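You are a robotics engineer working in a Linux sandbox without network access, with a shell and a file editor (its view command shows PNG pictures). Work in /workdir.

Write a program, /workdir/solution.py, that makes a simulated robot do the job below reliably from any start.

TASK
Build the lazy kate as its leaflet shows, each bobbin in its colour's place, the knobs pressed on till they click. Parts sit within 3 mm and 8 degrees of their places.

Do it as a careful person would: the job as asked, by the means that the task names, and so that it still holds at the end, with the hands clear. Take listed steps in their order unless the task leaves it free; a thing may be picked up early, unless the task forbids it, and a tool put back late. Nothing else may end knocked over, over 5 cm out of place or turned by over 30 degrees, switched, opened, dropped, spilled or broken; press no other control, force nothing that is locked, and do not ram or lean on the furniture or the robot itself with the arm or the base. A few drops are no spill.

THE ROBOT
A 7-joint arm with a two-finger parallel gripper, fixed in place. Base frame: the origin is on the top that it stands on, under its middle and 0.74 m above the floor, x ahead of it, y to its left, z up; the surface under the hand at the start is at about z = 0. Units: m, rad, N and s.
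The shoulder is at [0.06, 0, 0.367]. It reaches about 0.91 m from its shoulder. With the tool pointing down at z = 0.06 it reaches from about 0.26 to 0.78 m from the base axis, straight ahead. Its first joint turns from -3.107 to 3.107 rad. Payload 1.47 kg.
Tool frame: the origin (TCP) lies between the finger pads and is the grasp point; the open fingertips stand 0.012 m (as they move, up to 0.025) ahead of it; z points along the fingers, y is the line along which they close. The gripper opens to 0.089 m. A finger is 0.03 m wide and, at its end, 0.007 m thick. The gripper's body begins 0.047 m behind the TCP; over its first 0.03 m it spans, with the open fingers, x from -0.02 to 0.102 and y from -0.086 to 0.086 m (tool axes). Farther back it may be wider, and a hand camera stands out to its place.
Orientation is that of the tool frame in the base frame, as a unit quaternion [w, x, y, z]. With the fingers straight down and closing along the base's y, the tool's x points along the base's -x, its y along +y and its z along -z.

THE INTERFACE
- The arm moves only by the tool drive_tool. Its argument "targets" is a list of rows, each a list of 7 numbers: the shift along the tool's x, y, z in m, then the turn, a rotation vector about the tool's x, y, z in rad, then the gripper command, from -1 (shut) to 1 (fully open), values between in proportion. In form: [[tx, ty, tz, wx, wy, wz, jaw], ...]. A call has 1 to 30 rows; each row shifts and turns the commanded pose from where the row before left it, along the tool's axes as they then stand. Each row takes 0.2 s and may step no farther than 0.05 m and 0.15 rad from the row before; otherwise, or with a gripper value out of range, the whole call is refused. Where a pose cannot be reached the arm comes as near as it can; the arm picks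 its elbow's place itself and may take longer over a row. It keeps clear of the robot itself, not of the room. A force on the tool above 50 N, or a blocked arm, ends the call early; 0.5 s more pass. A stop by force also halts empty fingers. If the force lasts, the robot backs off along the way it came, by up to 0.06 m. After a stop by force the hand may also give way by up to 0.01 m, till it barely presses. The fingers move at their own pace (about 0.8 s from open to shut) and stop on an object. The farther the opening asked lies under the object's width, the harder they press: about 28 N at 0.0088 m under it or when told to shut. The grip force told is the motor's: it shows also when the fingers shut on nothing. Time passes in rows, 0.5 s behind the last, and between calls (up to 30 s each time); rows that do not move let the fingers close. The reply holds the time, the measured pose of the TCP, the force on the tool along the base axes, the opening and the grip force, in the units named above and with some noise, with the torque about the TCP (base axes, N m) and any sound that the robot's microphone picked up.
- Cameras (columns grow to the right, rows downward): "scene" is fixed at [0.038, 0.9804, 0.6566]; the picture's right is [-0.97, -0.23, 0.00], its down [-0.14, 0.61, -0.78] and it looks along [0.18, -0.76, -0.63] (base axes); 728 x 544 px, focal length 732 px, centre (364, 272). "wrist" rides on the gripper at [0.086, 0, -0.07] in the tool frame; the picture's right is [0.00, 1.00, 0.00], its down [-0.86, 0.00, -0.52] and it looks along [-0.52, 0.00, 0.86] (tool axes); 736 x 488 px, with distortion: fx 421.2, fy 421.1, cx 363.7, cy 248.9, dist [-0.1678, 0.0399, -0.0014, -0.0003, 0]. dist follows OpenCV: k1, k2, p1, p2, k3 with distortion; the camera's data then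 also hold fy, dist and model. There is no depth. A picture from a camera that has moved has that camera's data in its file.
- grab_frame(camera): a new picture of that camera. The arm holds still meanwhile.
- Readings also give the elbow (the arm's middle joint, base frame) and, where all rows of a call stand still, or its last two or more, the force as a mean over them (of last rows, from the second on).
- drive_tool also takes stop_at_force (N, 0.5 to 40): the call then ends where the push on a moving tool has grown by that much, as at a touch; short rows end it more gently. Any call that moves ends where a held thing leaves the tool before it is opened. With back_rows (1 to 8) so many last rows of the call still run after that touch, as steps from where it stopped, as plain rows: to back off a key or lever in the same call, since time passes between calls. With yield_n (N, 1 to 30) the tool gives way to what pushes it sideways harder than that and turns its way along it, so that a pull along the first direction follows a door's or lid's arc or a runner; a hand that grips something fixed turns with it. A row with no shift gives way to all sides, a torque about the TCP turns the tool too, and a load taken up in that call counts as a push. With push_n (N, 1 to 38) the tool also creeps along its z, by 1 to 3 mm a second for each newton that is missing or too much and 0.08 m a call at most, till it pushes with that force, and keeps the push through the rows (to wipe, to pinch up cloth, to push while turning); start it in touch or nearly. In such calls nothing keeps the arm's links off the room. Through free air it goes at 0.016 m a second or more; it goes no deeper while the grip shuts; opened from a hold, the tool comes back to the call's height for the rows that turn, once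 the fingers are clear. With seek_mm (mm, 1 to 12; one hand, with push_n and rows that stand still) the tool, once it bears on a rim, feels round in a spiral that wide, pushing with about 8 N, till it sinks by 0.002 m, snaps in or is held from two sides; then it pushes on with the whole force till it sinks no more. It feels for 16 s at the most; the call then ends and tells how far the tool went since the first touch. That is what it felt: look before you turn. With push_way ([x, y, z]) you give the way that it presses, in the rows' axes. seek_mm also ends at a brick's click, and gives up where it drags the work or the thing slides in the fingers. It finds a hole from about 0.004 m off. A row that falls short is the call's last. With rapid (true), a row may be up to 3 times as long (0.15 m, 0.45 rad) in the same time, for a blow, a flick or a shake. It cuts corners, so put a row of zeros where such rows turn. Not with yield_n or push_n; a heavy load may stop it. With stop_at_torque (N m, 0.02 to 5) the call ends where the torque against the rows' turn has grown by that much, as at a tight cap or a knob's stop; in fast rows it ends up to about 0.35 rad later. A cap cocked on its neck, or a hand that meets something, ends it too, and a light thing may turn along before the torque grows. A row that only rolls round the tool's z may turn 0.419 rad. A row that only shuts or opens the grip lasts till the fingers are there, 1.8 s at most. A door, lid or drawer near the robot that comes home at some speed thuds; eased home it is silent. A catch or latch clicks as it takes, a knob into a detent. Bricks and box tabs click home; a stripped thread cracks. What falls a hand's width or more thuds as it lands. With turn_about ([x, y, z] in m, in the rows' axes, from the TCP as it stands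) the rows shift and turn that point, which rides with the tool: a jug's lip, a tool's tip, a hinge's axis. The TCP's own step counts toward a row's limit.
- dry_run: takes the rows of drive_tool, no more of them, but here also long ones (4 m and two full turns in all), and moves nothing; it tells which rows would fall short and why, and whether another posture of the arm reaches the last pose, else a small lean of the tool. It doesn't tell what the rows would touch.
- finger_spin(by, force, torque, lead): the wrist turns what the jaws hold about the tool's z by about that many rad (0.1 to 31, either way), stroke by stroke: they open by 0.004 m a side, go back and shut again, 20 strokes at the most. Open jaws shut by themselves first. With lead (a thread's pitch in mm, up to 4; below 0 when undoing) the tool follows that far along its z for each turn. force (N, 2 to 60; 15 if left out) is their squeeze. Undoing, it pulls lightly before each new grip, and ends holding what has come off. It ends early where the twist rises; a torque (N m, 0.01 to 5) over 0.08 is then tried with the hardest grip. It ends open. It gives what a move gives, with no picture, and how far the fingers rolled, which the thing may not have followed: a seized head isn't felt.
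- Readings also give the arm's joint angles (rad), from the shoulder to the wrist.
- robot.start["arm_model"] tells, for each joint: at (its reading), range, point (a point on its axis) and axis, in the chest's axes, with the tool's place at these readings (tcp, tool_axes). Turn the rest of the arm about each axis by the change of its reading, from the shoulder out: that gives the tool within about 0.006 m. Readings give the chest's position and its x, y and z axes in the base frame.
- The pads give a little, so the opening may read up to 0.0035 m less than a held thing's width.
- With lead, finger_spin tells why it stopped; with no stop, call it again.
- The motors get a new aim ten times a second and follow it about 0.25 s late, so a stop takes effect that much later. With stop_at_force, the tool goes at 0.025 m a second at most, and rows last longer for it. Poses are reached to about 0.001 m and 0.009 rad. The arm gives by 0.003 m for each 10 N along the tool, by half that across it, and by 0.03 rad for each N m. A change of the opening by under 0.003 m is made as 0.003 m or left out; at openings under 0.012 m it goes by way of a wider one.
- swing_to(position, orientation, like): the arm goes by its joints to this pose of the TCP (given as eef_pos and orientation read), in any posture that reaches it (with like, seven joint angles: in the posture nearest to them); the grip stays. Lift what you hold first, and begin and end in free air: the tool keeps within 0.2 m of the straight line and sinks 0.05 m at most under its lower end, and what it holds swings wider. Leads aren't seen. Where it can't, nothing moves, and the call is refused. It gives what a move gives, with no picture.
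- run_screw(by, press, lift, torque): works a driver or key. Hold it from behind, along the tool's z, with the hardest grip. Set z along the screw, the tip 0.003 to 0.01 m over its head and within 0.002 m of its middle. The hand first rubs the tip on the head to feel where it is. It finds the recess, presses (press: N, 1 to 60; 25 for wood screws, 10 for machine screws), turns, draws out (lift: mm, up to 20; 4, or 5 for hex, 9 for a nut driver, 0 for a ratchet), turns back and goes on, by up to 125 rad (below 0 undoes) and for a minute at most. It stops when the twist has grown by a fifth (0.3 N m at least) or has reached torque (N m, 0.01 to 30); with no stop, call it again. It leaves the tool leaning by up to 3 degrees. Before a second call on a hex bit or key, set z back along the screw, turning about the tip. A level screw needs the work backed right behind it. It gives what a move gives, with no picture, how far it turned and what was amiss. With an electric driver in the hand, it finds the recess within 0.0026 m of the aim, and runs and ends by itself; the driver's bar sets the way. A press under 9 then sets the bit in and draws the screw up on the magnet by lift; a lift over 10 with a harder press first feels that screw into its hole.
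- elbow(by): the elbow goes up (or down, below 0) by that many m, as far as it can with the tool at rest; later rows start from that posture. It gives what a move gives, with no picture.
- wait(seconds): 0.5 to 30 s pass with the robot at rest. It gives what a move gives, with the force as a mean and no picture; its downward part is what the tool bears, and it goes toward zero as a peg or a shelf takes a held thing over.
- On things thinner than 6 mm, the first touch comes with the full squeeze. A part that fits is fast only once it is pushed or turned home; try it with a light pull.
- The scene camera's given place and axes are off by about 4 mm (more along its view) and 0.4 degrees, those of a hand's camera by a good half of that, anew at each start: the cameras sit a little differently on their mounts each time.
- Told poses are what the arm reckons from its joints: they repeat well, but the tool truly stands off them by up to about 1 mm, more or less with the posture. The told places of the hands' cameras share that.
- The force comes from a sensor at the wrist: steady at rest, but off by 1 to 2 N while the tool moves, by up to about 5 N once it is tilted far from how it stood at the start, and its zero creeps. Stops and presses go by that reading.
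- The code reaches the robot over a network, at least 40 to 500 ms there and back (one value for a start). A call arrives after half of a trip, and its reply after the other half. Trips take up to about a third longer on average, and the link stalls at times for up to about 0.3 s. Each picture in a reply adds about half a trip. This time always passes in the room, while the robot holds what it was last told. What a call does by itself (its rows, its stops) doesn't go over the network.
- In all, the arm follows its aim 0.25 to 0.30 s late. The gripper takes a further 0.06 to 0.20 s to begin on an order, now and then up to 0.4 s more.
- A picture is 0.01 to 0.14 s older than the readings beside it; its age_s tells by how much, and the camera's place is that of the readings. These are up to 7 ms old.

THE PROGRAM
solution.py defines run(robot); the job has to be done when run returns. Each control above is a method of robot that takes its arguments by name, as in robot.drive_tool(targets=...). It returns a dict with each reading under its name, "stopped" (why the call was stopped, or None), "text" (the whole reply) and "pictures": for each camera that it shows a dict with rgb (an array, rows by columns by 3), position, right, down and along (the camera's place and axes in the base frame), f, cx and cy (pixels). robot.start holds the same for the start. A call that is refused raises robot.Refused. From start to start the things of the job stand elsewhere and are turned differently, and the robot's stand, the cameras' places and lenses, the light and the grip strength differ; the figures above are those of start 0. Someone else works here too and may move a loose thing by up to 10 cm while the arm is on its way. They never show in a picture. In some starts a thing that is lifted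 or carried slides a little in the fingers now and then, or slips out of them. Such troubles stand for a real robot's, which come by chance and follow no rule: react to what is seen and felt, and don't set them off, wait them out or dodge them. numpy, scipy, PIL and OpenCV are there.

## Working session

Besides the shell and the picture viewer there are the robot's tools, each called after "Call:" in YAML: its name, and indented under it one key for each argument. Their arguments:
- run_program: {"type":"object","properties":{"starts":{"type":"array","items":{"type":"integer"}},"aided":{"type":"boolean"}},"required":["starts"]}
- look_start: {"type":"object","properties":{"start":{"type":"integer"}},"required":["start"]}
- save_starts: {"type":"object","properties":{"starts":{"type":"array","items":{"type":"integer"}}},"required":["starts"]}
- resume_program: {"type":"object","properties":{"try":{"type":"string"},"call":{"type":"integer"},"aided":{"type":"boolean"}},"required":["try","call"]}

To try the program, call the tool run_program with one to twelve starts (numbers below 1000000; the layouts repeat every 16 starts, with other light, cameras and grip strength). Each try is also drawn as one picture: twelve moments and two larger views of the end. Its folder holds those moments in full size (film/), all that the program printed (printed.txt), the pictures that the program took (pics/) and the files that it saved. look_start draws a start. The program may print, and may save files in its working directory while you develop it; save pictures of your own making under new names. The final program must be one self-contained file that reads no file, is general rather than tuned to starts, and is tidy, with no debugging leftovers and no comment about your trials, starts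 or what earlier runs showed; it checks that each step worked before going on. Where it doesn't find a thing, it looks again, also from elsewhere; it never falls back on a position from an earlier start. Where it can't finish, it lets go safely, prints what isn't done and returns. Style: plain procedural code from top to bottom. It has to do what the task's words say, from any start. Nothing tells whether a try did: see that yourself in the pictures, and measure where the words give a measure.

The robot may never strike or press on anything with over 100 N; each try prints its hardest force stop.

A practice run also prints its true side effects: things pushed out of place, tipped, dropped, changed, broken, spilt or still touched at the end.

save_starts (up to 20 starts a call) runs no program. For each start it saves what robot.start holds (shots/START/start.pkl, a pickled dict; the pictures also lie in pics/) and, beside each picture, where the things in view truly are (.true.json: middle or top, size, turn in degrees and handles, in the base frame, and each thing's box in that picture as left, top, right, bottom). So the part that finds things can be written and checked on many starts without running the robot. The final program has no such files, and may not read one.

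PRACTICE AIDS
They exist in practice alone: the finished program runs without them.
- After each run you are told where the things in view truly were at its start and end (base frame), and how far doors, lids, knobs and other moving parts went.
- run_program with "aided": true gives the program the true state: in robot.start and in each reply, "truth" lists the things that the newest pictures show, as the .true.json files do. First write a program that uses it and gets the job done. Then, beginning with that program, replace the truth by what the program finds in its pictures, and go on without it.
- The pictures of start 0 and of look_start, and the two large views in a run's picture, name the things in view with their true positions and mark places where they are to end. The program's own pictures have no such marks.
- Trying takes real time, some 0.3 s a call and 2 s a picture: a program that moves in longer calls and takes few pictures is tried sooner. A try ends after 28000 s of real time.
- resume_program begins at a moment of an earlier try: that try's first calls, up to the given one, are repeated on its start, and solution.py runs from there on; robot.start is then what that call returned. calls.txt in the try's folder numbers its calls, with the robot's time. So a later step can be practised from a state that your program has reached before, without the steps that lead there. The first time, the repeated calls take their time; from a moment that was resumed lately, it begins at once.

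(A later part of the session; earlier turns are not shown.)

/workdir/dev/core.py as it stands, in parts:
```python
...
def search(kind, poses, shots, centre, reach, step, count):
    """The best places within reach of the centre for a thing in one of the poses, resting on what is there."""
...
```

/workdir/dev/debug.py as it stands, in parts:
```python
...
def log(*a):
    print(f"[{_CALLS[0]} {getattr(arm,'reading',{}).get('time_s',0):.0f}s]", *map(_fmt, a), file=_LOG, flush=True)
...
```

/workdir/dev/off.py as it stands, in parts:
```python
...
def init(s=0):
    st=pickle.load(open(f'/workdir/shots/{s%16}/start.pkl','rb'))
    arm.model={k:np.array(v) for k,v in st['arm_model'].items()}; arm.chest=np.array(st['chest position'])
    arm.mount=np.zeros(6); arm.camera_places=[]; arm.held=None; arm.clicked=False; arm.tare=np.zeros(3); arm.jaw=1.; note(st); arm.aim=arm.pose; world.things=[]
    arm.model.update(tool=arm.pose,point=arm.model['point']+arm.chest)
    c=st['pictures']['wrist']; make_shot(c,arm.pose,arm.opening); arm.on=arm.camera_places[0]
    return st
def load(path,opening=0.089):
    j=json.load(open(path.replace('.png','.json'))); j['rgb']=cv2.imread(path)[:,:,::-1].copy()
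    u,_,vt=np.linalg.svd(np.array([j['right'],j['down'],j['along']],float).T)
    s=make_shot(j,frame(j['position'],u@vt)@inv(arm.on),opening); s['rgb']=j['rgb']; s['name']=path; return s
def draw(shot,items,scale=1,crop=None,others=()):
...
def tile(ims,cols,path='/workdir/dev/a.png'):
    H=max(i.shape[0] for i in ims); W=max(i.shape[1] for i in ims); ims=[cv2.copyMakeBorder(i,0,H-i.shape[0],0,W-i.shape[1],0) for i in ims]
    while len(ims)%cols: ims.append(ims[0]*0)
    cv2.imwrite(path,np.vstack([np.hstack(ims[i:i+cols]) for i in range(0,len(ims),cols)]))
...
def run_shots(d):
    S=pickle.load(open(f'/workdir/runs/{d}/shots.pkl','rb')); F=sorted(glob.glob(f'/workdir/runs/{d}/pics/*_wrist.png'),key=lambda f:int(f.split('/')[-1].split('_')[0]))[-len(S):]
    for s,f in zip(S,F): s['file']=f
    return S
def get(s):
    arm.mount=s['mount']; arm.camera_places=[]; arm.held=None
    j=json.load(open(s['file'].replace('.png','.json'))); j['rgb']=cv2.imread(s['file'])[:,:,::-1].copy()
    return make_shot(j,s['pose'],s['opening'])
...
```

Call:
run_program:
  starts: [42,43,44,45,46,47,48,49,50,51]
  aided: true

```text
start 42: the program ran to its end; ended at 692 s after 358 calls; force stops 0; side effects: none; picture: runs/017_start42/film.png
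truly, at the start (base frame, m): kate base middle [0.283, 0.014, 0.017], turned -93.0 degrees; bobbin rod middle [0.382, -0.22, 0.087], turned -90.0 degrees; leather brake disc middle [0.302, -0.218, 0.01], turned -90.0 degrees; plying bobbin middle [0.36, 0.268, 0.056], turned 135.0 degrees; bobbin rod middle [0.382, -0.29, 0.087], turned -90.0 degrees; leather brake disc middle [0.302, -0.29, 0.01], turned -90.0 degrees; plying bobbin middle [0.306, 0.379, 0.056], turned 68.0 degrees; bobbin rod middle [0.382, -0.36, 0.087], turned -90.0 degrees; leather brake disc middle [0.302, -0.362, 0.01], turned -90.0 degrees; plying bobbin middle [0.24, 0.252, 0.056], turned 112.0 degrees; yarn guide middle [0.378, 0.388, 0.068], turned -93.0 degrees; rod knob middle [0.238, -0.249, 0.019], turned -90.0 degrees; rod knob middle [0.255, -0.292, 0.019], turned -93.0 degrees; rod knob middle [0.203, -0.388, 0.019], turned 88.0 degrees; lazy kate tray middle [0.3, 0.33, 0.015], turned -93.0 degrees; lazy kate leaflet middle [0.547, 0.01, 0.133], turned -90.0 degrees
truly, at the end (base frame, m): kate base middle [0.283, 0.014, 0.017], turned -93.0 degrees; plying bobbin middle [0.306, 0.108, 0.1], turned 118.0 degrees; plying bobbin middle [0.3, 0.013, 0.1], turned 6.0 degrees; plying bobbin middle [0.294, -0.082, 0.1], turned 33.0 degrees; yarn guide middle [0.24, 0.017, 0.072], turned -93.0 degrees; rod knob middle [0.301, 0.013, 0.167], turned -33.0 degrees; rod knob middle [0.307, 0.108, 0.167], turned -5.0 degrees; rod knob middle [0.295, -0.082, 0.167], turned 69.0 degrees; lazy kate leaflet middle [0.547, 0.01, 0.133], turned -90.0 degrees
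The lazy kate is built.

start 43: the program ran to its end; ended at 856 s after 471 calls; force stops 0; side effects: none; picture: runs/017_start43/film.png
truly, at the start (base frame, m): kate base middle [0.3, -0.095, 0.017], turned -133.0 degrees; bobbin rod middle [0.179, -0.3, 0.087], turned -133.0 degrees; leather brake disc middle [0.122, -0.244, 0.01], turned -133.0 degrees; plying bobbin middle [0.589, 0.043, 0.056], turned 73.0 degrees; bobbin rod middle [0.132, -0.352, 0.087], turned -133.0 degrees; leather brake disc middle [0.079, -0.319, 0.01], turned 57.0 degrees; plying bobbin middle [0.551, 0.193, 0.056], turned 40.0 degrees; bobbin rod middle [0.084, -0.403, 0.087], turned -133.0 degrees; leather brake disc middle [0.024, -0.35, 0.01], turned -133.0 degrees; plying bobbin middle [0.489, 0.125, 0.056], turned -145.0 degrees; yarn guide middle [0.636, 0.103, 0.068], turned -135.0 degrees; rod knob middle [0.062, -0.198, 0.019], turned -133.0 degrees; rod knob middle [0.018, -0.246, 0.019], turned -133.0 degrees; rod knob middle [-0.025, -0.277, 0.019], turned -105.0 degrees; lazy kate tray middle [0.539, 0.112, 0.015], turned -135.0 degrees
truly, at the end (base frame, m): kate base middle [0.3, -0.095, 0.017], turned -133.0 degrees; plying bobbin middle [0.376, -0.038, 0.1], turned 62.0 degrees; plying bobbin middle [0.313, -0.107, 0.1], turned -22.0 degrees; plying bobbin middle [0.249, -0.176, 0.1], turned 157.0 degrees; yarn guide middle [0.268, -0.066, 0.072], turned -133.0 degrees; rod knob middle [0.249, -0.177, 0.167], turned -74.0 degrees; rod knob middle [0.313, -0.107, 0.167], turned -55.0 degrees; rod knob middle [0.377, -0.037, 0.167], turned 18.0 degrees; lazy kate leaflet middle [0.497, -0.274, 0.133], turned -135.0 degrees;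 lazy kate tray middle [0.539, 0.112, 0.015], turned -135.0 degrees
Trouble: the arm did not get to where it was sent.
The lazy kate is built.

start 44: the program ran to its end; ended at 1157 s after 580 calls; force stops 0; side effects: none; picture: runs/017_start44/film.png
truly, at the start (base frame, m): kate base middle [0.292, 0.313, 0.017], turned -95.0 degrees; bobbin rod middle [0.383, 0.077, 0.087], turned -89.0 degrees; leather brake disc middle [0.303, 0.078, 0.01], turned -89.0 degrees; plying bobbin middle [0.305, 0.554, 0.056], turned 56.0 degrees; bobbin rod middle [0.384, 0.007, 0.087], turned -89.0 degrees; leather brake disc middle [0.304, 0.006, 0.01], turned -89.0 degrees; plying bobbin middle [0.284, 0.664, 0.056], turned 167.0 degrees; bobbin rod middle [0.385, -0.063, 0.087], turned -89.0 degrees; leather brake disc middle [0.305, -0.066, 0.01], turned -89.0 degrees; plying bobbin middle [0.198, 0.655, 0.056], turned 93.0 degrees; yarn guide middle [0.367, 0.675, 0.068], turned -90.0 degrees; rod knob middle [0.244, 0.044, 0.019], turned 98.0 degrees; rod knob middle [0.24, 0.003, 0.019], turned 78.0 degrees; lazy kate tray middle [0.292, 0.613, 0.015], turned -90.0 degrees
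truly, at the end (base frame, m): kate base middle [0.292, 0.313, 0.017], turned -95.0 degrees; plying bobbin middle [0.32, 0.405, 0.1], turned 43.0 degrees; plying bobbin middle [0.31, 0.31, 0.1], turned 160.0 degrees; plying bobbin middle [0.301, 0.216, 0.1], turned 55.0 degrees; yarn guide middle [0.249, 0.317, 0.072], turned -95.0 degrees; rod knob middle [0.319, 0.406, 0.167], turned 88.0 degrees; rod knob middle [0.31, 0.311, 0.167], turned 130.0 degrees; rod knob middle [0.301, 0.217, 0.167], turned 66.0 degrees; lazy kate leaflet middle [0.547, 0.31, 0.133], turned -90.0 degrees
Trouble: a guide cannot be brought to its place in this grip.
Trouble: the hand met something on its way to a guide.
The lazy kate is built.

start 45: the program ran to its end; ended at 734 s after 341 calls; force stops 0; side effects: kate knob0 is still touched; picture: runs/017_start45/film.png
truly, at the start (base frame, m): kate base middle [0.479, 0.08, 0.017], turned -138.0 degrees; bobbin rod middle [0.381, -0.131, 0.087], turned -136.0 degrees; leather brake disc middle [0.353, -0.087, 0.01], turned -124.0 degrees; plying bobbin middle [0.698, 0.191, 0.056], turned -67.0 degrees; bobbin rod middle [0.331, -0.18, 0.087], turned -136.0 degrees; leather brake disc middle [0.287, -0.149, 0.01], turned 128.0 degrees; plying bobbin middle [0.723, 0.359, 0.056], turned -135.0 degrees; bobbin rod middle [0.28, -0.228, 0.087], turned -136.0 degrees; leather brake disc middle [0.223, -0.172, 0.01], turned -136.0 degrees; plying bobbin middle [0.66, 0.302, 0.056], turned -101.0 degrees; yarn guide middle [0.812, 0.28, 0.068], turned -135.0 degrees; rod knob middle [0.161, -0.138, 0.019], turned -175.0 degrees; rod knob middle [0.236, -0.065, 0.019], turned 55.0 degrees; rod knob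 middle [0.197, -0.093, 0.019], turned -166.0 degrees
truly, at the end (base frame, m): kate base middle [0.479, 0.08, 0.017], turned -138.0 degrees; bobbin rod middle [0.421, 0.003, 0.089], turned -124.0 degrees; plying bobbin middle [0.561, 0.131, 0.1], turned -69.0 degrees; plying bobbin middle [0.491, 0.067, 0.1], turned -153.0 degrees; plying bobbin middle [0.42, 0.003, 0.1], turned -134.0 degrees; yarn guide middle [0.812, 0.28, 0.068], turned -135.0 degrees; rod knob middle [0.16, -0.139, 0.042], turned -175.0 degrees; rod knob middle [0.561, 0.13, 0.167], turned 68.0 degrees; rod knob middle [0.491, 0.066, 0.167], turned -123.0 degrees; lazy kate tray middle [0.275, -0.122, 0.016], turned -136.0 degrees
Trouble: the arm did not get to where it was sent.
Trouble: the arm did not get to where it was sent.
Trouble: the arm did not get to where it was sent.
Trouble: the arm did not get to where it was sent.
Not done: right knob, guide.

start 46: the program ran to its end; ended at 815 s after 370 calls; force stops 0; side effects: none; picture: runs/017_start46/film.png
truly, at the start (base frame, m): kate base middle [0.337, -0.047, 0.017], turned -125.0 degrees; bobbin rod middle [0.245, -0.292, 0.087], turned -135.0 degrees; leather brake disc middle [0.19, -0.234, 0.01], turned -135.0 degrees; plying bobbin middle [0.603, 0.142, 0.056], turned 16.0 degrees; bobbin rod middle [0.196, -0.342, 0.087], turned -135.0 degrees; leather brake disc middle [0.149, -0.295, 0.01], turned 64.0 degrees; plying bobbin middle [0.561, 0.283, 0.056], turned 160.0 degrees; bobbin rod middle [0.147, -0.391, 0.087], turned -135.0 degrees; leather brake disc middle [0.089, -0.336, 0.01], turned -135.0 degrees; plying bobbin middle [0.505, 0.199, 0.056], turned 126.0 degrees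; yarn guide middle [0.675, 0.171, 0.068], turned -131.0 degrees; rod knob middle [0.132, -0.186, 0.019], turned -135.0 degrees; rod knob middle [0.073, -0.268, 0.019], turned 105.0 degrees; lazy kate leaflet middle [0.545, -0.239, 0.133], turned -134.0 degrees; lazy kate tray middle [0.139, -0.285, 0.016], turned -135.0 degrees
truly, at the end (base frame, m): kate base middle [0.337, -0.047, 0.017], turned -125.0 degrees; plying bobbin middle [0.405, 0.02, 0.1], turned 11.0 degrees; plying bobbin middle [0.352, -0.057, 0.1], turned 127.0 degrees; plying bobbin middle [0.297, -0.134, 0.1], turned 62.0 degrees; yarn guide middle [0.302, -0.022, 0.072], turned -125.0 degrees; rod knob middle [0.352, -0.057, 0.167], turned -64.0 degrees; rod knob middle [0.298, -0.135, 0.167], turned 8.0 degrees; rod knob middle [0.406, 0.02, 0.167], turned -155.0 degrees; lazy kate leaflet middle [0.545, -0.239, 0.133], turned -134.0 degrees; lazy kate tray middle [0.578, 0.174, 0.015], turned -131.0 degrees
The lazy kate is built.

start 47: the program ran to its end; ended at 872 s after 419 calls; force stops 0; side effects: none; picture: runs/017_start47/film.png
truly, at the start (base frame, m): kate base middle [0.267, -0.001, 0.017], turned -94.0 degrees; bobbin rod middle [0.354, -0.222, 0.087], turned -90.0 degrees; leather brake disc middle [0.274, -0.22, 0.01], turned -90.0 degrees; plying bobbin middle [0.378, 0.32, 0.056], turned 80.0 degrees; bobbin rod middle [0.353, -0.292, 0.087], turned -90.0 degrees; leather brake disc middle [0.273, -0.292, 0.01], turned -90.0 degrees; plying bobbin middle [0.263, 0.397, 0.056], turned -161.0 degrees; bobbin rod middle [0.353, -0.362, 0.087], turned -90.0 degrees; leather brake disc middle [0.273, -0.364, 0.01], turned -90.0 degrees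; plying bobbin middle [0.234, 0.26, 0.056], turned 100.0 degrees; yarn guide middle [0.352, 0.396, 0.068], turned -86.0 degrees; rod knob middle [0.199, -0.226, 0.019], turned -90.0 degrees; rod knob middle [0.214, -0.378, 0.019], turned 110.0 degrees; rod knob middle [0.189, -0.341, 0.019], turned 126.0 degrees; lazy kate tray middle [0.282, 0.328, 0.015], turned -86.0 degrees
truly, at the end (base frame, m): kate base middle [0.267, -0.001, 0.017], turned -94.0 degrees; plying bobbin middle [0.29, 0.093, 0.1], turned 65.0 degrees; plying bobbin middle [0.285, -0.002, 0.1], turned 134.0 degrees; plying bobbin middle [0.278, -0.096, 0.1], turned 22.0 degrees; yarn guide middle [0.224, 0.002, 0.072], turned -95.0 degrees; rod knob middle [0.285, -0.002, 0.167], turned -34.0 degrees; rod knob middle [0.279, -0.097, 0.167], turned -179.0 degrees; rod knob middle [0.291, 0.093, 0.167], turned -120.0 degrees; lazy kate leaflet middle [0.55, 0.014, 0.133], turned -91.0 degrees
Trouble: a knob is not where it was.
The lazy kate is built.

start 48: the program ran to its end; ended at 709 s after 397 calls; force stops 0; side effects: none; picture: runs/017_start48/film.png
truly, at the start (base frame, m): kate base middle [0.273, 0.214, 0.017], turned -99.0 degrees; bobbin rod middle [0.383, -0.024, 0.087], turned -90.0 degrees; leather brake disc middle [0.286, -0.032, 0.01], turned 82.0 degrees; plying bobbin middle [0.374, 0.497, 0.056], turned 43.0 degrees; bobbin rod middle [0.383, -0.094, 0.087], turned -90.0 degrees; leather brake disc middle [0.223, -0.093, 0.01], turned -88.0 degrees; plying bobbin middle [0.192, 0.581, 0.056], turned -93.0 degrees; bobbin rod middle [0.383, -0.164, 0.087], turned -90.0 degrees; leather brake disc middle [0.303, -0.166, 0.01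], turned -90.0 degrees; plying bobbin middle [0.188, 0.484, 0.056], turned -68.0 degrees; yarn guide middle [0.337, 0.609, 0.068], turned -78.0 degrees; rod knob middle [0.228, -0.029, 0.019], turned -90.0 degrees; rod knob middle [0.224, -0.155, 0.019], turned 70.0 degrees; lazy kate leaflet middle [0.554, 0.222, 0.133], turned -91.0 degrees; lazy kate tray middle [0.303, -0.094, 0.016], turned -90.0 degrees
truly, at the end (base frame, m): kate base middle [0.273, 0.214, 0.017], turned -99.0 degrees; leather brake disc middle [0.29, 0.211, 0.046], turned 173.0 degrees; plying bobbin middle [0.304, 0.305, 0.1], turned 36.0 degrees; plying bobbin middle [0.29, 0.211, 0.1], turned -131.0 degrees; plying bobbin middle [0.275, 0.117, 0.1], turned -121.0 degrees; yarn guide middle [0.23, 0.22, 0.072], turned -99.0 degrees; rod knob middle [0.276, 0.117, 0.167], turned -55.0 degrees; rod knob middle [0.305, 0.305, 0.167], turned 167.0 degrees; rod knob middle [0.29, 0.211, 0.167], turned 96.0 degrees; lazy kate leaflet middle [0.554, 0.222, 0.133], turned -91.0 degrees
The lazy kate is built.

start 49: the program ran to its end; ended at 691 s after 374 calls; force stops 0; side effects: none; picture: runs/017_start49/film.png
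truly, at the start (base frame, m): kate base middle [0.278, 0.098, 0.017], turned -90.0 degrees; bobbin rod middle [0.364, -0.139, 0.087], turned -89.0 degrees; leather brake disc middle [0.284, -0.139, 0.01], turned -89.0 degrees; plying bobbin middle [0.354, 0.386, 0.056], turned -112.0 degrees; bobbin rod middle [0.365, -0.209, 0.087], turned -89.0 degrees; leather brake disc middle [0.285, -0.211, 0.01], turned -89.0 degrees; plying bobbin middle [0.284, 0.519, 0.056], turned 165.0 degrees; bobbin rod middle [0.367, -0.279, 0.087], turned -89.0 degrees; plying bobbin middle [0.175, 0.379, 0.056], turned 93.0 degrees; yarn guide middle [0.352, 0.505, 0.068], turned -93.0 degrees; rod knob middle [0.209, -0.148, 0.019], turned -89.0 degrees; rod knob middle [0.223, -0.201, 0.019], turned -14.0 degrees; rod knob middle [0.2, -0.264, 0.019], turned -165.0 degrees; lazy kate tray middle [0.274, 0.447, 0.015], turned -93.0 degrees
truly, at the end (base frame, m): kate base middle [0.278, 0.098, 0.017], turned -90.0 degrees; plying bobbin middle [0.295, 0.193, 0.1], turned -125.0 degrees; plying bobbin middle [0.296, 0.099, 0.1], turned 136.0 degrees; plying bobbin middle [0.297, 0.004, 0.1], turned 18.0 degrees; yarn guide middle [0.235, 0.098, 0.072], turned -90.0 degrees; rod knob middle [0.297, 0.004, 0.167], turned -43.0 degrees; rod knob middle [0.296, 0.194, 0.167], turned 77.0 degrees; rod knob middle [0.297, 0.099, 0.167], turned -119.0 degrees; lazy kate leaflet middle [0.542, 0.073, 0.133], turned -93.0 degrees
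The lazy kate is built.

start 50: the program ran to its end; ended at 918 s after 388 calls; force stops 0; side effects: none; picture: runs/017_start50/film.png
truly, at the start (base frame, m): kate base middle [0.291, -0.076, 0.017], turned -131.0 degrees; bobbin rod middle [0.193, -0.337, 0.087], turned -134.0 degrees; leather brake disc middle [0.137, -0.28, 0.01], turned -134.0 degrees; plying bobbin middle [0.557, 0.033, 0.056], turned 168.0 degrees; bobbin rod middle [0.144, -0.387, 0.087], turned -134.0 degrees; leather brake disc middle [0.087, -0.332, 0.01], turned -134.0 degrees; plying bobbin middle [0.546, 0.183, 0.056], turned -135.0 degrees; bobbin rod middle [0.095, -0.438, 0.087], turned -134.0 degrees; leather brake disc middle [0.036, -0.383, 0.01], turned -134.0 degrees; plying bobbin middle [0.501, 0.125, 0.056], turned -135.0 degrees; yarn guide middle [0.636, 0.103, 0.068], turned -135.0 degrees; rod knob middle [0.078, -0.233, 0.019], turned -134.0 degrees; rod knob middle [0.033, -0.28, 0.019], turned -134.0 degrees; rod knob middle [0.019, -0.323, 0.019], turned -42.0 degrees; lazy kate leaflet middle [0.509, -0.271, 0.133], turned -137.0 degrees; lazy kate tray middle [0.087, -0.332, 0.016], turned -134.0 degrees
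truly, at the end (base frame, m): kate base middle [0.291, -0.076, 0.017], turned -131.0 degrees; plying bobbin middle [0.367, -0.016, 0.1], turned 170.0 degrees; plying bobbin middle [0.305, -0.087, 0.1], turned -175.0 degrees; plying bobbin middle [0.242, -0.159, 0.1], turned 169.0 degrees; yarn guide middle [0.259, -0.048, 0.072], turned -131.0 degrees; rod knob middle [0.243, -0.159, 0.167], turned -84.0 degrees; rod knob middle [0.368, -0.016, 0.167], turned -38.0 degrees; rod knob middle [0.305, -0.088, 0.167], turned 38.0 degrees; lazy kate leaflet middle [0.509, -0.271, 0.133], turned -137.0 degrees; lazy kate tray middle [0.539, 0.112, 0.015], turned -135.0 degrees
The lazy kate is built.

start 51: the program ran to its end; ended at 793 s after 384 calls; force stops 0; side effects: none; picture: runs/017_start51/film.png
truly, at the start (base frame, m): kate base middle [0.277, 0.2, 0.017], turned -91.0 degrees; bobbin rod middle [0.376, -0.06, 0.087], turned -103.0 degrees; leather brake disc middle [0.299, -0.04, 0.01], turned -103.0 degrees; plying bobbin middle [0.36, 0.453, 0.056], turned -75.0 degrees; bobbin rod middle [0.36, -0.128, 0.087], turned -103.0 degrees; leather brake disc middle [0.181, -0.145, 0.01], turned -180.0 degrees; plying bobbin middle [0.259, 0.602, 0.056], turned 49.0 degrees; bobbin rod middle [0.343, -0.196, 0.087], turned -103.0 degrees; leather brake disc middle [0.258, -0.157, 0.01], turned -134.0 degrees; plying bobbin middle [0.259, 0.483, 0.056], turned -31.0 degrees; yarn guide middle [0.365, 0.586, 0.068], turned -88.0 degrees; rod knob middle [0.235, -0.067, 0.019], turned 103.0 degrees; rod knob middle [0.189, -0.221, 0.013], turned 100.0 degrees; rod knob middle [0.182, -0.088, 0.019], turned 100.0 degrees; lazy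 kate leaflet middle [0.547, 0.21, 0.133], turned -90.0 degrees; lazy kate tray middle [0.282, -0.11, 0.016], turned -103.0 degrees
truly, at the end (base frame, m): kate base middle [0.277, 0.2, 0.017], turned -91.0 degrees; plying bobbin middle [0.297, 0.295, 0.1], turned -91.0 degrees; plying bobbin middle [0.295, 0.199, 0.1], turned 19.0 degrees; plying bobbin middle [0.293, 0.105, 0.1], turned -76.0 degrees; yarn guide middle [0.234, 0.2, 0.072], turned -91.0 degrees; rod knob middle [0.297, 0.295, 0.167], turned 162.0 degrees; rod knob middle [0.295, 0.199, 0.167], turned -111.0 degrees; rod knob middle [0.293, 0.105, 0.167], turned 157.0 degrees; lazy kate leaflet middle [0.547, 0.21, 0.133], turned -90.0 degrees
The lazy kate is built.
```

```bash
cd /workdir && f(){ cut -c1-330 runs/$1/log.txt | grep -v "settle\|  aim\|^\S* \S*    "; }; f 017_start45 | awk '/knob., 2/,0' | head -50; echo =====43; f 017_start43 | grep -B8 -A4 TROUBLE; echo ====44; f 017_start44 | awk '/guide., 0/,0' | grep -v refused| head -90; echo ====47;  f 017_start47 | grep -B4 -A22 TROUBLE
```

```text
[310 682s] STEP ('knob', 2)
[310 682s] plan 7.26
[314 717s] locate knob 0.80 [-0.04, 0.11, 0.0]
[319 723s]   ! drive_tool {'out of reach, approached as far as the arm can': "row 3 (row 3: the arm would meet the robot's body; short by 0.003 m and 0.0 rad)"}
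[319 724s] TROUBLE the arm did not get to where it was sent
[320 724s]   ! drive_tool {'out of reach, approached as far as the arm can': "row 1 (row 1: the arm would meet the robot's body; short by 0.01 m and 0.0 rad)"}
[321 725s]   ! drive_tool {'out of reach, approached as far as the arm can': "row 1 (row 1: the arm would meet the robot's body; short by 0.03 m and 0.0 rad)"}
[321 726s] TROUBLE the arm did not get to where it was sent
[322 726s]   ! drive_tool {'out of reach, approached as far as the arm can': "row 1 (row 1: the arm would meet the robot's body; short by 0.01 m and 0.0 rad)"}
[323 727s]   ! drive_tool {'out of reach, approached as far as the arm can': "row 1 (row 1: the arm would meet the robot's body; short by 0.03 m and 0.0 rad)"}
[323 728s] TROUBLE the arm did not get to where it was sent
[324 728s]   ! drive_tool {'out of reach, approached as far as the arm can': "row 1 (row 1: the arm would meet the robot's body; short by 0.01 m and 0.0 rad)"}
[325 729s]   ! drive_tool {'out of reach, approached as far as the arm can': "row 1 (row 1: the arm would meet the robot's body; short by 0.03 m and 0.0 rad)"}
[325 730s] TROUBLE the arm did not get to where it was sent
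[326 730s]   ! drive_tool {'out of reach, approached as far as the arm can': "row 1 (row 1: the arm would meet the robot's body; short by 0.01 m and 0.0 rad)"}
[327 731s]   ! drive_tool {'out of reach, approached as far as the arm can': "row 1 (row 1: the arm would meet the robot's body; short by 0.03 m and 0.0 rad)"}
[328 732s]   ! drive_tool {'out of reach, approached as far as the arm can': "row 1 (row 1: the arm would meet the robot's body; short by 0.01 m and 0.0 rad)"}
[329 733s]   ! drive_tool {'out of reach, approached as far as the arm can': "row 1 (row 1: the arm would meet the robot's body; short by 0.03 m and 0.0 rad)"}
=====43
[213 416s] locate rod 0.39 [-0.02, -0.03, -0.09]
[216 425s] probe True [-0.08, -0.06, -18.19]
[217 431s] down [-0.29, -0.38, 0.01]
[220 434s] locate bobbin 0.74 [-0.6, -0.98, 0.33]
[220 434s] STEP ('bobbin', 1)
[220 434s] plan 0.01
[222 438s] locate bobbin 0.71 [-0.46, -0.32, 0.0]
[227 446s]   ! drive_tool {'stopped in row 4': 'the held thing left the tool; the commanded pose is now the measured one'}
[227 448s] TROUBLE the arm did not get to where it was sent
[235 464s] locate base 0.94 [-0.47, 0.47, 0.0]
[241 474s] locate tray 0.96 [0.16, -0.09, 0.0]
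[248 490s] locate tray 0.98 [1.08, 1.18, 0.0]
[248 490s] locate bobbin 0.77 [-0.2, 0.19, 0.0]
====44
[328 666s] STEP ('guide', 0)
[328 666s] plan 7.97
[331 687s] locate guide 0.44 [-0.51, 0.59, 0.0]
[343 706s] hold 0.47 [-1.1  1.   0.1] 0.1 0.67 [-3.   1.1 -3.7] -2.3
[343 706s] locate base 0.93 [0.7, 0.17, 0.0]
[347 714s] probe False [0.03, 0.06, 4.08]
[350 717s] probe False [0.25, 0.11, -0.9]
[354 722s] probe False [-0.65, -0.49, -1.6]
[357 726s] probe False [-0.65, 1.31, -1.2]
[364 733s] hold 0.54 [-0.4  1.6 -0. ] -0.0 0.58 [-19.2   1.6 -28.4] -20.2
[364 733s] locate base 0.91 [0.07, -0.07, 0.0]
[368 742s] probe False [0.07, 0.45, 1.54]
[372 746s] probe False [0.42, -0.13, -0.6]
[376 751s] probe False [-0.18, 1.17, -0.5]
[380 756s] probe False [-0.48, -0.13, -0.7]
[384 761s] probe False [0.21, -1.24, -1.4]
[388 765s] probe False [0.42, 0.97, -0.8]
[392 770s] probe False [-1.12, 0.49, -0.89]
[396 775s] probe False [1.31, -1.1, -1.4]
[400 780s] probe False [1.52, 0.47, -0.8]
[404 785s] probe False [-0.58, -0.53, -1.1]
[406 787s] TROUBLE a guide cannot be brought to its place in this grip
[419 820s] locate base 0.89 [-0.38, -0.07, 0.0]
[425 830s] locate tray 0.96 [-0.17, 0.13, 0.0]
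[432 846s] locate tray 0.96 [0.05, 0.13, 0.0]
[432 846s] locate guide -0.01 [-1.49, -7.86, 0.0]
[439 860s] locate guide 0.05 [-1.94, -7.74, 0.0]
[439 860s] STEP ('guide', 0)
[451 913s] stray guide 0.61 [275.63, 646.7, 14.0] [0.68/90 0.68/90 0.64/90 0.64/90 0.64/90 0.64/90]
[451 913s] plan inf
[451 913s] stage 24.17
[453 946s] locate guide 0.76 [0.91, -0.0, 0.0]
[465 966s] locate guide 0.71 [0.75, 2.67, 0.0]
[465 966s] plan inf
[465 966s] stage 10.36
[469 974s] locate guide 0.73 [0.26, -0.07, 0.0]
[471 976s]   ! drive_tool {'the forearm leant on something, up to 25 N': ''}
[471 978s] TROUBLE the hand met something on its way to a guide
[472 978s]   ! drive_tool {'the forearm leant on something, up to 24 N': ''}
[479 999s] locate base 0.89 [0.21, -0.12, 0.0]
[485 1010s] locate tray 0.96 [0.06, 0.01, 0.0]
[492 1027s] locate tray 0.96 [0.11, -0.06, 0.0]
[492 1027s] locate guide 0.61 [0.47, -0.64, 0.0]
[492 1027s] STEP ('guide', 0)
[492 1027s] plan inf
[492 1027s] stage 12.24
[495 1033s] locate guide 0.72 [-0.5, 1.11, 0.0]
[508 1055s] locate guide 0.56 [5.59, 3.09, 0.0]
[508 1055s] plan 1.54
[511 1061s] locate guide 0.88 [-1.96, -1.75, 0.0]
[521 1076s] hold 0.89 [-0.1  0.6  0.2] -0.3 0.88 [-1.   0.6  1.9] 0.4
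[521 1076s] locate base 0.94 [-0.3, 0.27, 0.0]
[525 1084s] probe False [-0.44, 0.03, 3.19]
[529 1089s] probe False [0.19, 0.51, -0.6]
[533 1094s] probe False [0.09, -0.69, -0.5]
[537 1098s] probe False [-0.01, -0.79, -0.5]
[544 1106s] hold 0.89 [ 1.5  0.6 -0. ] 0.2 0.92 [0.7 0.7 1.7] 1.0
[544 1106s] locate base 0.94 [0.06, -0.25, 0.0]
[548 1114s] probe False [-0.22, -0.44, 2.33]
[552 1119s] probe False [-0.02, -0.39, -0.6]
[556 1123s] probe False [-0.12, 0.51, -0.2]
[560 1128s] probe False [0.88, -0.39, -0.8]
[563 1132s] probe False [-0.55, -0.1, -0.6]
[567 1136s] probe False [1.28, 1.21, 0.1]
[571 1141s] probe True [-0.52, -0.69, -8.4]
[571 1141s] down [-0.52, -0.69, 11.6]
[574 1145s] locate guide 0.84 [0.03, 0.21, 1.04]
[578 1151s] locate bobbin 0.84 [0.57, -0.08, -0.21]
[578 1151s] locate bobbin 0.79 [0.02, -0.58, -0.15]
[578 1151s] locate bobbin 0.68 [0.35, -0.7, -0.03]
[578 1151s] locate knob 0.90 [0.36, 0.61, -0.91]
[578 1151s] locate knob 0.87 [0.14, 0.17, 0.25]
[578 1151s] locate knob 0.91 [0.31, -0.51, -1.18]
[578 1151s] locate guide 0.44 [-0.22, 0.31, -1.1]
====47
[266 527s] locate bobbin 0.86 [-0.62, 0.36, 0.29]
[266 527s] STEP ('knob', 0)
[266 527s] plan 0.65
[271 536s] locate knob 0.05 [-11.56, 12.56, 0.0]
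[271 536s] TROUBLE a knob is not where it was
[279 553s] locate base 0.91 [-0.47, -0.38, 0.0]
[286 565s] locate tray 0.97 [-0.42, 0.12, 0.0]
[293 582s] locate tray 0.98 [0.33, 0.06, 0.0]
[293 582s] locate knob 0.06 [-12.06, -4.92, 0.0]
[299 592s] locate knob 0.03 [-12.41, -12.09, 0.0]
[299 592s] locate knob 0.91 [-0.48, 0.14, 0.0]
[299 592s] locate knob 0.88 [-0.39, 0.04, 0.0]
[299 592s] locate guide 0.52 [0.2, -0.9, 0.0]
[299 592s] STEP ('knob', 0)
[311 644s] stray knob 0.90 [233.31, -307.11, 18.5] [0.92/0 0.92/0 0.92/0 0.88/0 0.88/0 0.88/0]
[311 644s] plan 0.58
[313 667s] locate knob 0.93 [-0.23, -0.61, 0.0]
[323 681s] hold 0.80 [-0.5 -0.7  0.4] -0.3 0.81 [-0.7 -0.7  0.6] -0.4
[323 681s] locate base 0.89 [0.72, -0.2, 0.0]
[323 681s] locate rod 0.34 [0.01, -0.01, -0.08]
[327 689s] probe False [0.62, 0.3, -0.33]
[331 694s] probe True [-0.38, -0.6, -9.53]
[332 694s]   ! drive_tool {'heard': 'snap'}
[332 696s] down [0.12, 0.0, -0.53]
[335 699s] locate knob 0.71 [-0.47, 0.35, -0.04]
[335 699s] STEP ('knob', 1)
[335 699s] plan 0.65
```

```bash
cd /workdir && cat > dev/stats.py <<'EOF'
import sys,glob,re,collections
runs=[d for p in sys.argv[1:] for d in sorted(glob.glob(f'/workdir/runs/{p}*'))]
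for d in runs:
    cur=None; n=collections.OrderedDict(); extra=[]
    for l in open(d+'/log.txt'):
        m=re.search(r"STEP \('(\w+)', (\d)\)",l)
        if m: cur=m.group(1)[0]+m.group(2); n.setdefault(cur,0)
        if ' probe ' in l: n[cur]+=1
        if 'TROUBLE' in l: extra.append(f"{cur}:"+l.split('TROUBLE')[1].strip()[:38])
        if 'leant' in l or 'CRASH' in l or 'thud' in l: extra.append(f"{cur}:!"+l.split('] ',1)[1].strip()[:70])
    print(d.split('/')[-1], ' '.join(f'{k}={v}' for k,v in n.items() if v!=1), '|', '; '.join(extra)[:400])
EOF
python3 dev/stats.py 016 017; cat dev/holds.py; python3 - <<'EOF'
import pickle
S=pickle.load(open('/workdir/runs/017_start44/shots.pkl','rb'))
for s in S:
    if s['held']=='guide': print(s['call'],[t for t in s['truth'] if 'guide' in t['name']])
EOF
```

```text
016_start34 r2=2 g0=5 | b0:a bobbin slipped out of the fingers
016_start36 r0=2 r2=6 k0=2 k1=2 g0=5 | b0:a bobbin slipped out of the fingers
016_start38 r1=2 k2=2 | 
017_start42 k0=3 k1=2 | 
017_start43 r1=3 r2=3 k0=2 k1=5 g0=8 | b1:the arm did not get to where it was se
017_start44 r0=2 g0=25 | g0:a guide cannot be brought to its place; g0:!! drive_tool {'the forearm leant on something, up to 25 N': ''}; g0:the hand met something on its way to a; g0:!! drive_tool {'the forearm leant on something, up to 24 N': ''}
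017_start45 k2=0 | k2:the arm did not get to where it was se; k2:the arm did not get to where it was se; k2:the arm did not get to where it was se; k2:the arm did not get to where it was se
017_start46 k0=3 k2=2 | 
017_start47 k0=2 k1=2 | k0:a knob is not where it was
017_start48 r2=2 k0=6 k2=2 | 
017_start49 k0=2 k1=2 | 
017_start50 r0=3 k0=4 | 
017_start51  | 
from off import *
for d in sys.argv[1:]:
    S=pickle.load(open(f'/workdir/runs/{d}/shots.pkl','rb')); print(d)
    for i,s in enumerate(S):
        if s['held'] and not S[i+1 if i+1<len(S) else i]['held']:
            k=s['held']; P=s['pose']; tr=s['truth']; tr=tr['things'] if isinstance(tr,dict) else tr
            c=[t for t in tr if t['name'].split()[-1]==k]
            mid=lambda h:carry(h,Z*HEIGHT[k]/2)
            if not c: print(s['call'],k,'no truth'); continue
            t=min(c,key=lambda t:norm(t['centre']-carry(P,mid(s['hold']))))
            true=carry(inv(P),t['centre']); h2=S[min(i+1,len(S)-1)]['hold']
            print(s['call'],k,'true-planned',np.round((true-mid(s['hold']))*1000,1),'true-measured',np.round((true-mid(h2))*1000,1),'tilt',t['tilt'],'tooltilt %.0f'%(np.arccos(-P[2,2])/DEG),'aside %.0f'%(s['hold'][0,3]*1000),'open %.1f'%(s['opening']*1000))
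341 [{'name': 'yarn guide', 'centre': [0.232, 0.369, 0.115], 'size': [0.018, 0.016, 0.116], 'yaw': -95.0, 'tilt': 1, 'foot_top_z': [0.057, 0.173]}]
343 [{'name': 'yarn guide', 'centre': [0.224, 0.27, 0.115], 'size': [0.018, 0.016, 0.116], 'yaw': -95.0, 'tilt': 0, 'foot_top_z': [0.057, 0.173]}]
362 [{'name': 'yarn guide', 'centre': [0.237, 0.371, 0.118], 'size': [0.018, 0.016, 0.116], 'yaw': -95.0, 'tilt': 2, 'foot_top_z': [0.06, 0.176]}]
364 [{'name': 'yarn guide', 'centre': [0.228, 0.271, 0.118], 'size': [0.018, 0.016, 0.116], 'yaw': -95.0, 'tilt': 2, 'foot_top_z': [0.06, 0.176]}]
519 [{'name': 'yarn guide', 'centre': [0.231, 0.369, 0.117], 'size': [0.018, 0.016, 0.116], 'yaw': -95.0, 'tilt': 0, 'foot_top_z': [0.059, 0.175]}]
521 [{'name': 'yarn guide', 'centre': [0.221, 0.269, 0.114], 'size': [0.018, 0.016, 0.116], 'yaw': -95.0, 'tilt': 0, 'foot_top_z': [0.056, 0.172]}]
542 [{'name': 'yarn guide', 'centre': [0.232, 0.37, 0.117], 'size': [0.018, 0.016, 0.116], 'yaw': -95.0, 'tilt': 0, 'foot_top_z': [0.059, 0.175]}]
544 [{'name': 'yarn guide', 'centre': [0.223, 0.27, 0.118], 'size': [0.018, 0.016, 0.116], 'yaw': -95.0, 'tilt': 0, 'foot_top_z': [0.06, 0.176]}]
```

```bash
cd /workdir/dev && cat > t26.py <<'EOF'
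from off import *
core.log=lambda *a:print(*a)
init(0)
d=sys.argv[1]; S=run_shots(d); ims=[]
for c in map(int,sys.argv[2:]):
    i=[k for k,s in enumerate(S) if s['call']==c][0]; s=S[i]; sh=get(s)
    items=[(s['held'],sh['tool']@S[min(i+1,len(S)-1)]['hold'])] if s['held'] else [(t['kind'],t['pose']) for t in s['things'] if t['kind']=='guide']
    ims.append(draw(sh,items))
tile(ims,2)
EOF
python3 t26.py 017_start44 331 341 343 364
```

```text
(no output)
```

View /workdir/dev/a.png

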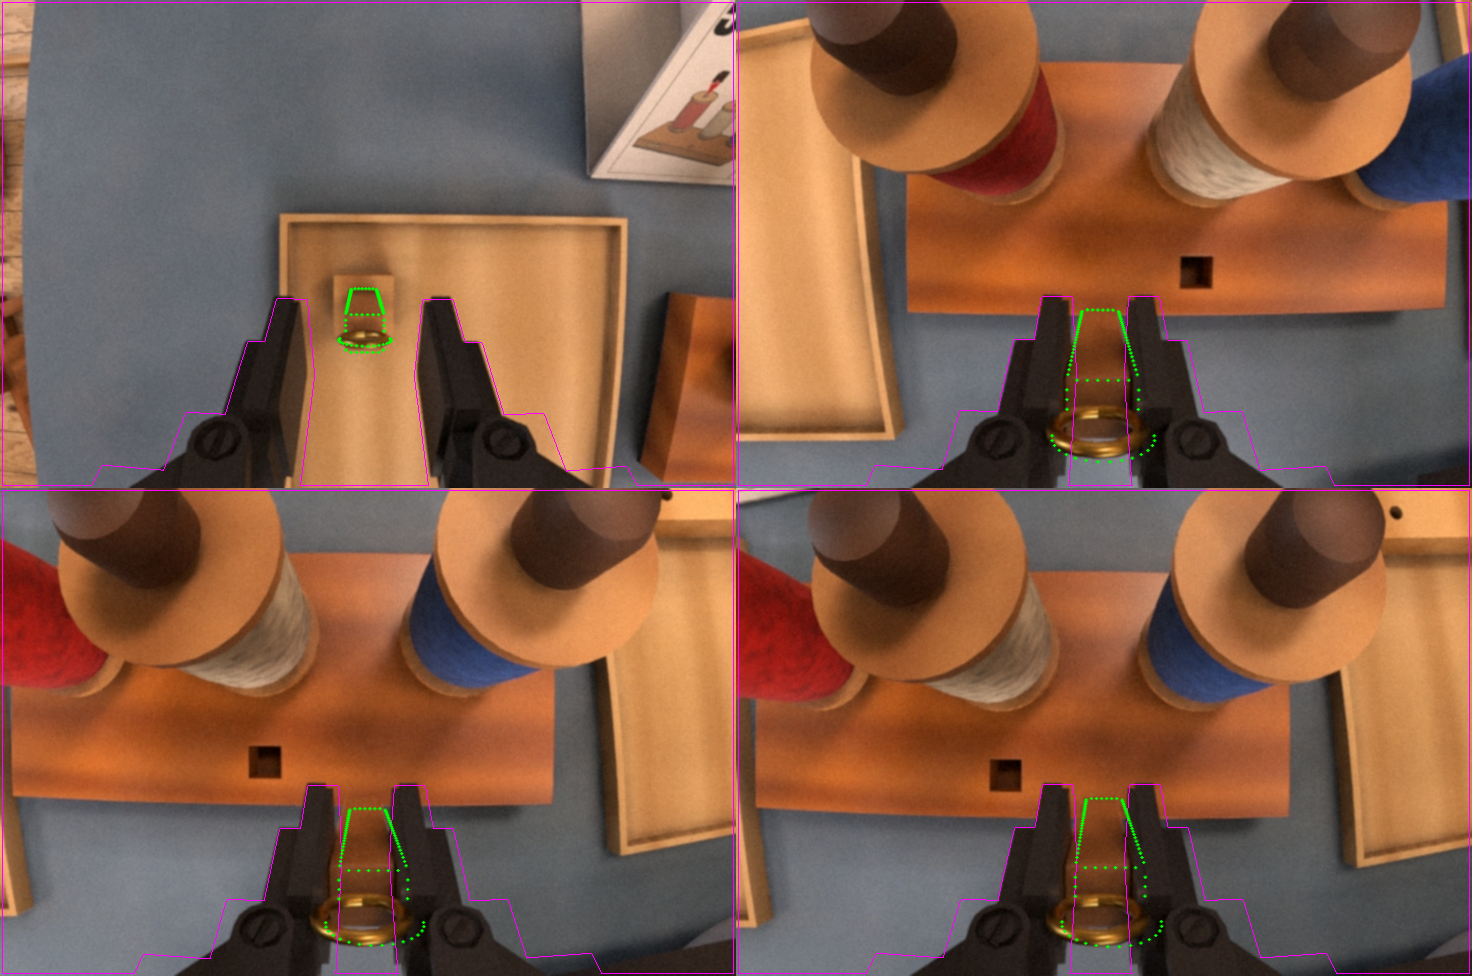

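```bash
cd /workdir && cat dev/exp_head.py | head -40; ls runs/017_start44; sed -n '340,348p' runs/017_start44/calls.txt | cut -c1-300; python3 - <<'EOF'
import pickle
st=pickle.load(open('/workdir/shots/0/start.pkl','rb'))
print({k:v for k,v in st.items() if k not in('pictures','arm_model','text')})
EOF
for r in 017_start43 016_start34 016_start36 017_start42; do echo $r; grep -v "settle\|  aim\|refused" runs/$r/log.txt | awk '/guide., 0/,/down/' | cut -c1-150; done
```

```text
import numpy as np, cv2
from scipy.spatial.transform import Rotation as Rot
S={}
UP=np.array([0,0,1.])
def quat(R):
    q=Rot.from_matrix(R).as_quat(); return [float(q[3]),float(q[0]),float(q[1]),float(q[2])]
def pose(r):
    q=r['orientation']; return np.array(r['eef_pos'],float),Rot.from_quat([q[1],q[2],q[3],q[0]]).as_matrix()
def down(yaw,tilt=0.0):
    return Rot.from_euler('z',np.radians(yaw)).as_matrix()@Rot.from_euler('y',-np.radians(tilt)).as_matrix()@np.diag([-1.,1,-1])
def tip(w): return 0.0591+np.sqrt(0.055**2-(w/2-0.009)**2)+0.061-0.15
def jaw(w): return float(np.clip(2*w/0.089-1,-1,1))
def rows_to(p0,R0,p1,R1,j,step=0.04,astep=0.12):
    rv=Rot.from_matrix(R0.T@R1).as_rotvec()
    n=int(max(1,np.ceil(np.linalg.norm(p1-p0)/step),np.ceil(np.linalg.norm(rv)/astep)))
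    out=[];R=R0
    for i in range(n):
        out.append([*map(float,R.T@(p1-p0)/n),*map(float,rv/n),float(j)])
        R=R@Rot.from_rotvec(rv/n).as_matrix()
    return out
def show(tag):
    r=S['r'];p,R=pose(r)
    extra={k:v for k,v in r.items() if k not in('stopped','text','time_s','eef_pos','orientation','force','torque','gripper_width','grip_force','joint angles','elbow','chest position','chest axes','truth','pictures',"joints allow a turn about the tool's z of")}
    print(tag,r['time_s'],np.round(p*1000,1),'err',np.round((p-S['p'])*1000,1),'F',r['force'],r['torque'],'w',r['gripper_width'],r['grip_force'],(r['stopped'] or '')[:230],extra or '')
def go(p=None,R=None,w=None,still=0,step=0.04,tag='go',**k):
    p=S['p'] if p is None else np.array(p,float); R=S['R'] if R is None else R
    if w is not None: S['j']=jaw(w)
    rows=rows_to(S['p'],S['R'],p,R,S['j'],step)+[[0,0,0,0,0,0,S['j']]]*still
    p0=S['p']
    for i in range(0,len(rows),30):
        S['r']=S['robot'].drive_tool(targets=rows[i:i+30],**k)
    S['p'],S['R']=p,R
    if 'push_n' in k: S['p']=pose(S['r'])[0]
    elif S['r']['stopped']:
        d=(p-p0)/max(1e-9,np.linalg.norm(p-p0)); S['p']=p0+d*((pose(S['r'])[0]-p0)@d)
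    if tag: show(tag)
    return S['r']
def swing(p,R,like=None):
    k={} if like is None else {'like':like}
    S['r']=S['robot'].swing_to(position=[float(v) for v in p],orientation=quat(R),**k)
calls.txt
film
film.png
log.txt
pics
printed.txt
shots.pkl
solution.py
340 703.6 s drive_tool
341 703.8 s grab_frame
342 705.6 s swing_to
343 705.8 s grab_frame
344 708.6 s drive_tool
345 709.7 s drive_tool
346 710.8 s drive_tool
347 713.7 s drive_tool
348 714.6 s drive_tool
{'stopped': None, 'time_s': 0.0, 'eef_pos': [0.269, 0.3569, 0.3104], 'orientation': [0.0, 0.0, 1.0, 0.0], 'force': [0.0, 0.0, 0.0], 'torque': [0.0, 0.0, 0.0], 'gripper_width': 0.0889, 'grip_force': 0.2, 'joint angles': [0.93, -0.168, 0.105, 2.271, 0.021, 1.038, -2.117], 'elbow': [0.057, 0.005, 0.6651], 'chest position': [0.0, -0.0002, 0.3671], 'chest axes': [[1.0, 0.0, 0.0], [0.0, 1.0, 0.0], [0.0, 0.0, 1.0]]}
017_start43
[393 746s] STEP ('guide', 0)
[393 746s] plan 2.53
[396 756s] locate guide 0.82 [-0.46, -0.34, 0.0]
[410 780s] hold 0.68 [-0.  -0.3  0. ] 0.3 0.72 [-1.9  0.  -0.9] 0.6
[410 780s] locate base 0.94 [0.06, -0.73, 0.0]
[415 790s] probe False [0.27, 0.24, -4.12]
[419 795s] probe False [0.42, -0.91, -0.7]
[423 800s] probe False [0.22, -0.41, -0.9]
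[426 803s] probe False [0.22, 0.59, -0.9]
[435 815s] hold 0.84 [-3.7 -0.7 -0.1] -0.2 0.83 [-2.  -1.  -3.1] 0.3
[435 815s] locate base 0.92 [0.46, -0.55, 0.0]
[441 827s] probe False [0.39, 0.1, -2.55]
[445 832s] probe False [-0.01, -1.2, -2.65]
[448 836s] probe False [-0.01, -0.5, -2.55]
[452 841s] probe True [-1.01, 0.7, -7.65]
[452 841s] down [-1.01, 0.7, 12.35]
016_start34
[354 703s] STEP ('guide', 0)
[354 703s] plan 3.67
[356 717s] locate guide 0.87 [-0.7, 0.4, 0.0]
[372 744s] hold 0.87 [-0.3  0.2 -0.1] 0.3 0.88 [-0.1  0.3 -0.5] 0.1
[372 744s] locate base 0.96 [0.19, 0.13, 0.0]
[377 753s] probe False [0.13, -0.1, -0.34]
[381 758s] probe False [-0.07, 0.5, -1.54]
[385 763s] probe False [-0.17, -0.3, -0.94]
[389 768s] probe False [1.81, -0.5, -1.04]
[398 780s] hold 0.84 [-2.9  0.6 -0.2] 0.1 0.87 [-3.2  0.6  0.1] -1.1
[398 780s] locate base 0.96 [-0.16, 0.02, 0.0]
[402 790s] probe True [0.21, -0.16, -8.15]
[402 790s] down [0.21, -0.16, 11.85]
016_start36
[395 812s] STEP ('guide', 0)
[395 812s] plan 1.56
[399 819s] locate guide 0.86 [0.37, -0.35, 0.0]
[413 842s] hold 0.92 [-1.1  0.1 -0.2] 0.5 0.92 [-1.  -0.  -0.3] 0.6
[413 842s] locate base 0.98 [0.27, -0.26, 0.0]
[418 853s] probe False [-0.13, 0.32, -1.28]
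[422 857s] probe False [0.87, -0.28, -0.58]
[425 861s] probe False [0.57, -0.48, -0.88]
[429 866s] probe False [-0.9, -0.44, -0.48]
[438 877s] hold 0.86 [-1.8  0.6  0.5] -0.4 0.90 [-2.5  0.5  1.9] 0.1
[438 877s] locate base 0.96 [-0.02, 0.15, 0.0]
[443 888s] probe True [0.21, -0.05, -8.2]
[443 888s] down [0.21, -0.05, 11.8]
017_start42
[329 626s] STEP ('guide', 0)
[329 626s] plan 5.57
[332 649s] locate guide 0.88 [-0.84, 0.41, 0.0]
[345 667s] hold 0.87 [-0.1 -1.2 -0.1] 0.1 0.90 [ 0.1 -1.1 -0.5] -0.7
[345 667s] locate base 0.95 [0.3, 0.25, 0.0]
[349 676s] probe True [-0.73, -0.01, -8.63]
[349 676s] down [-0.73, -0.01, 11.37]
```

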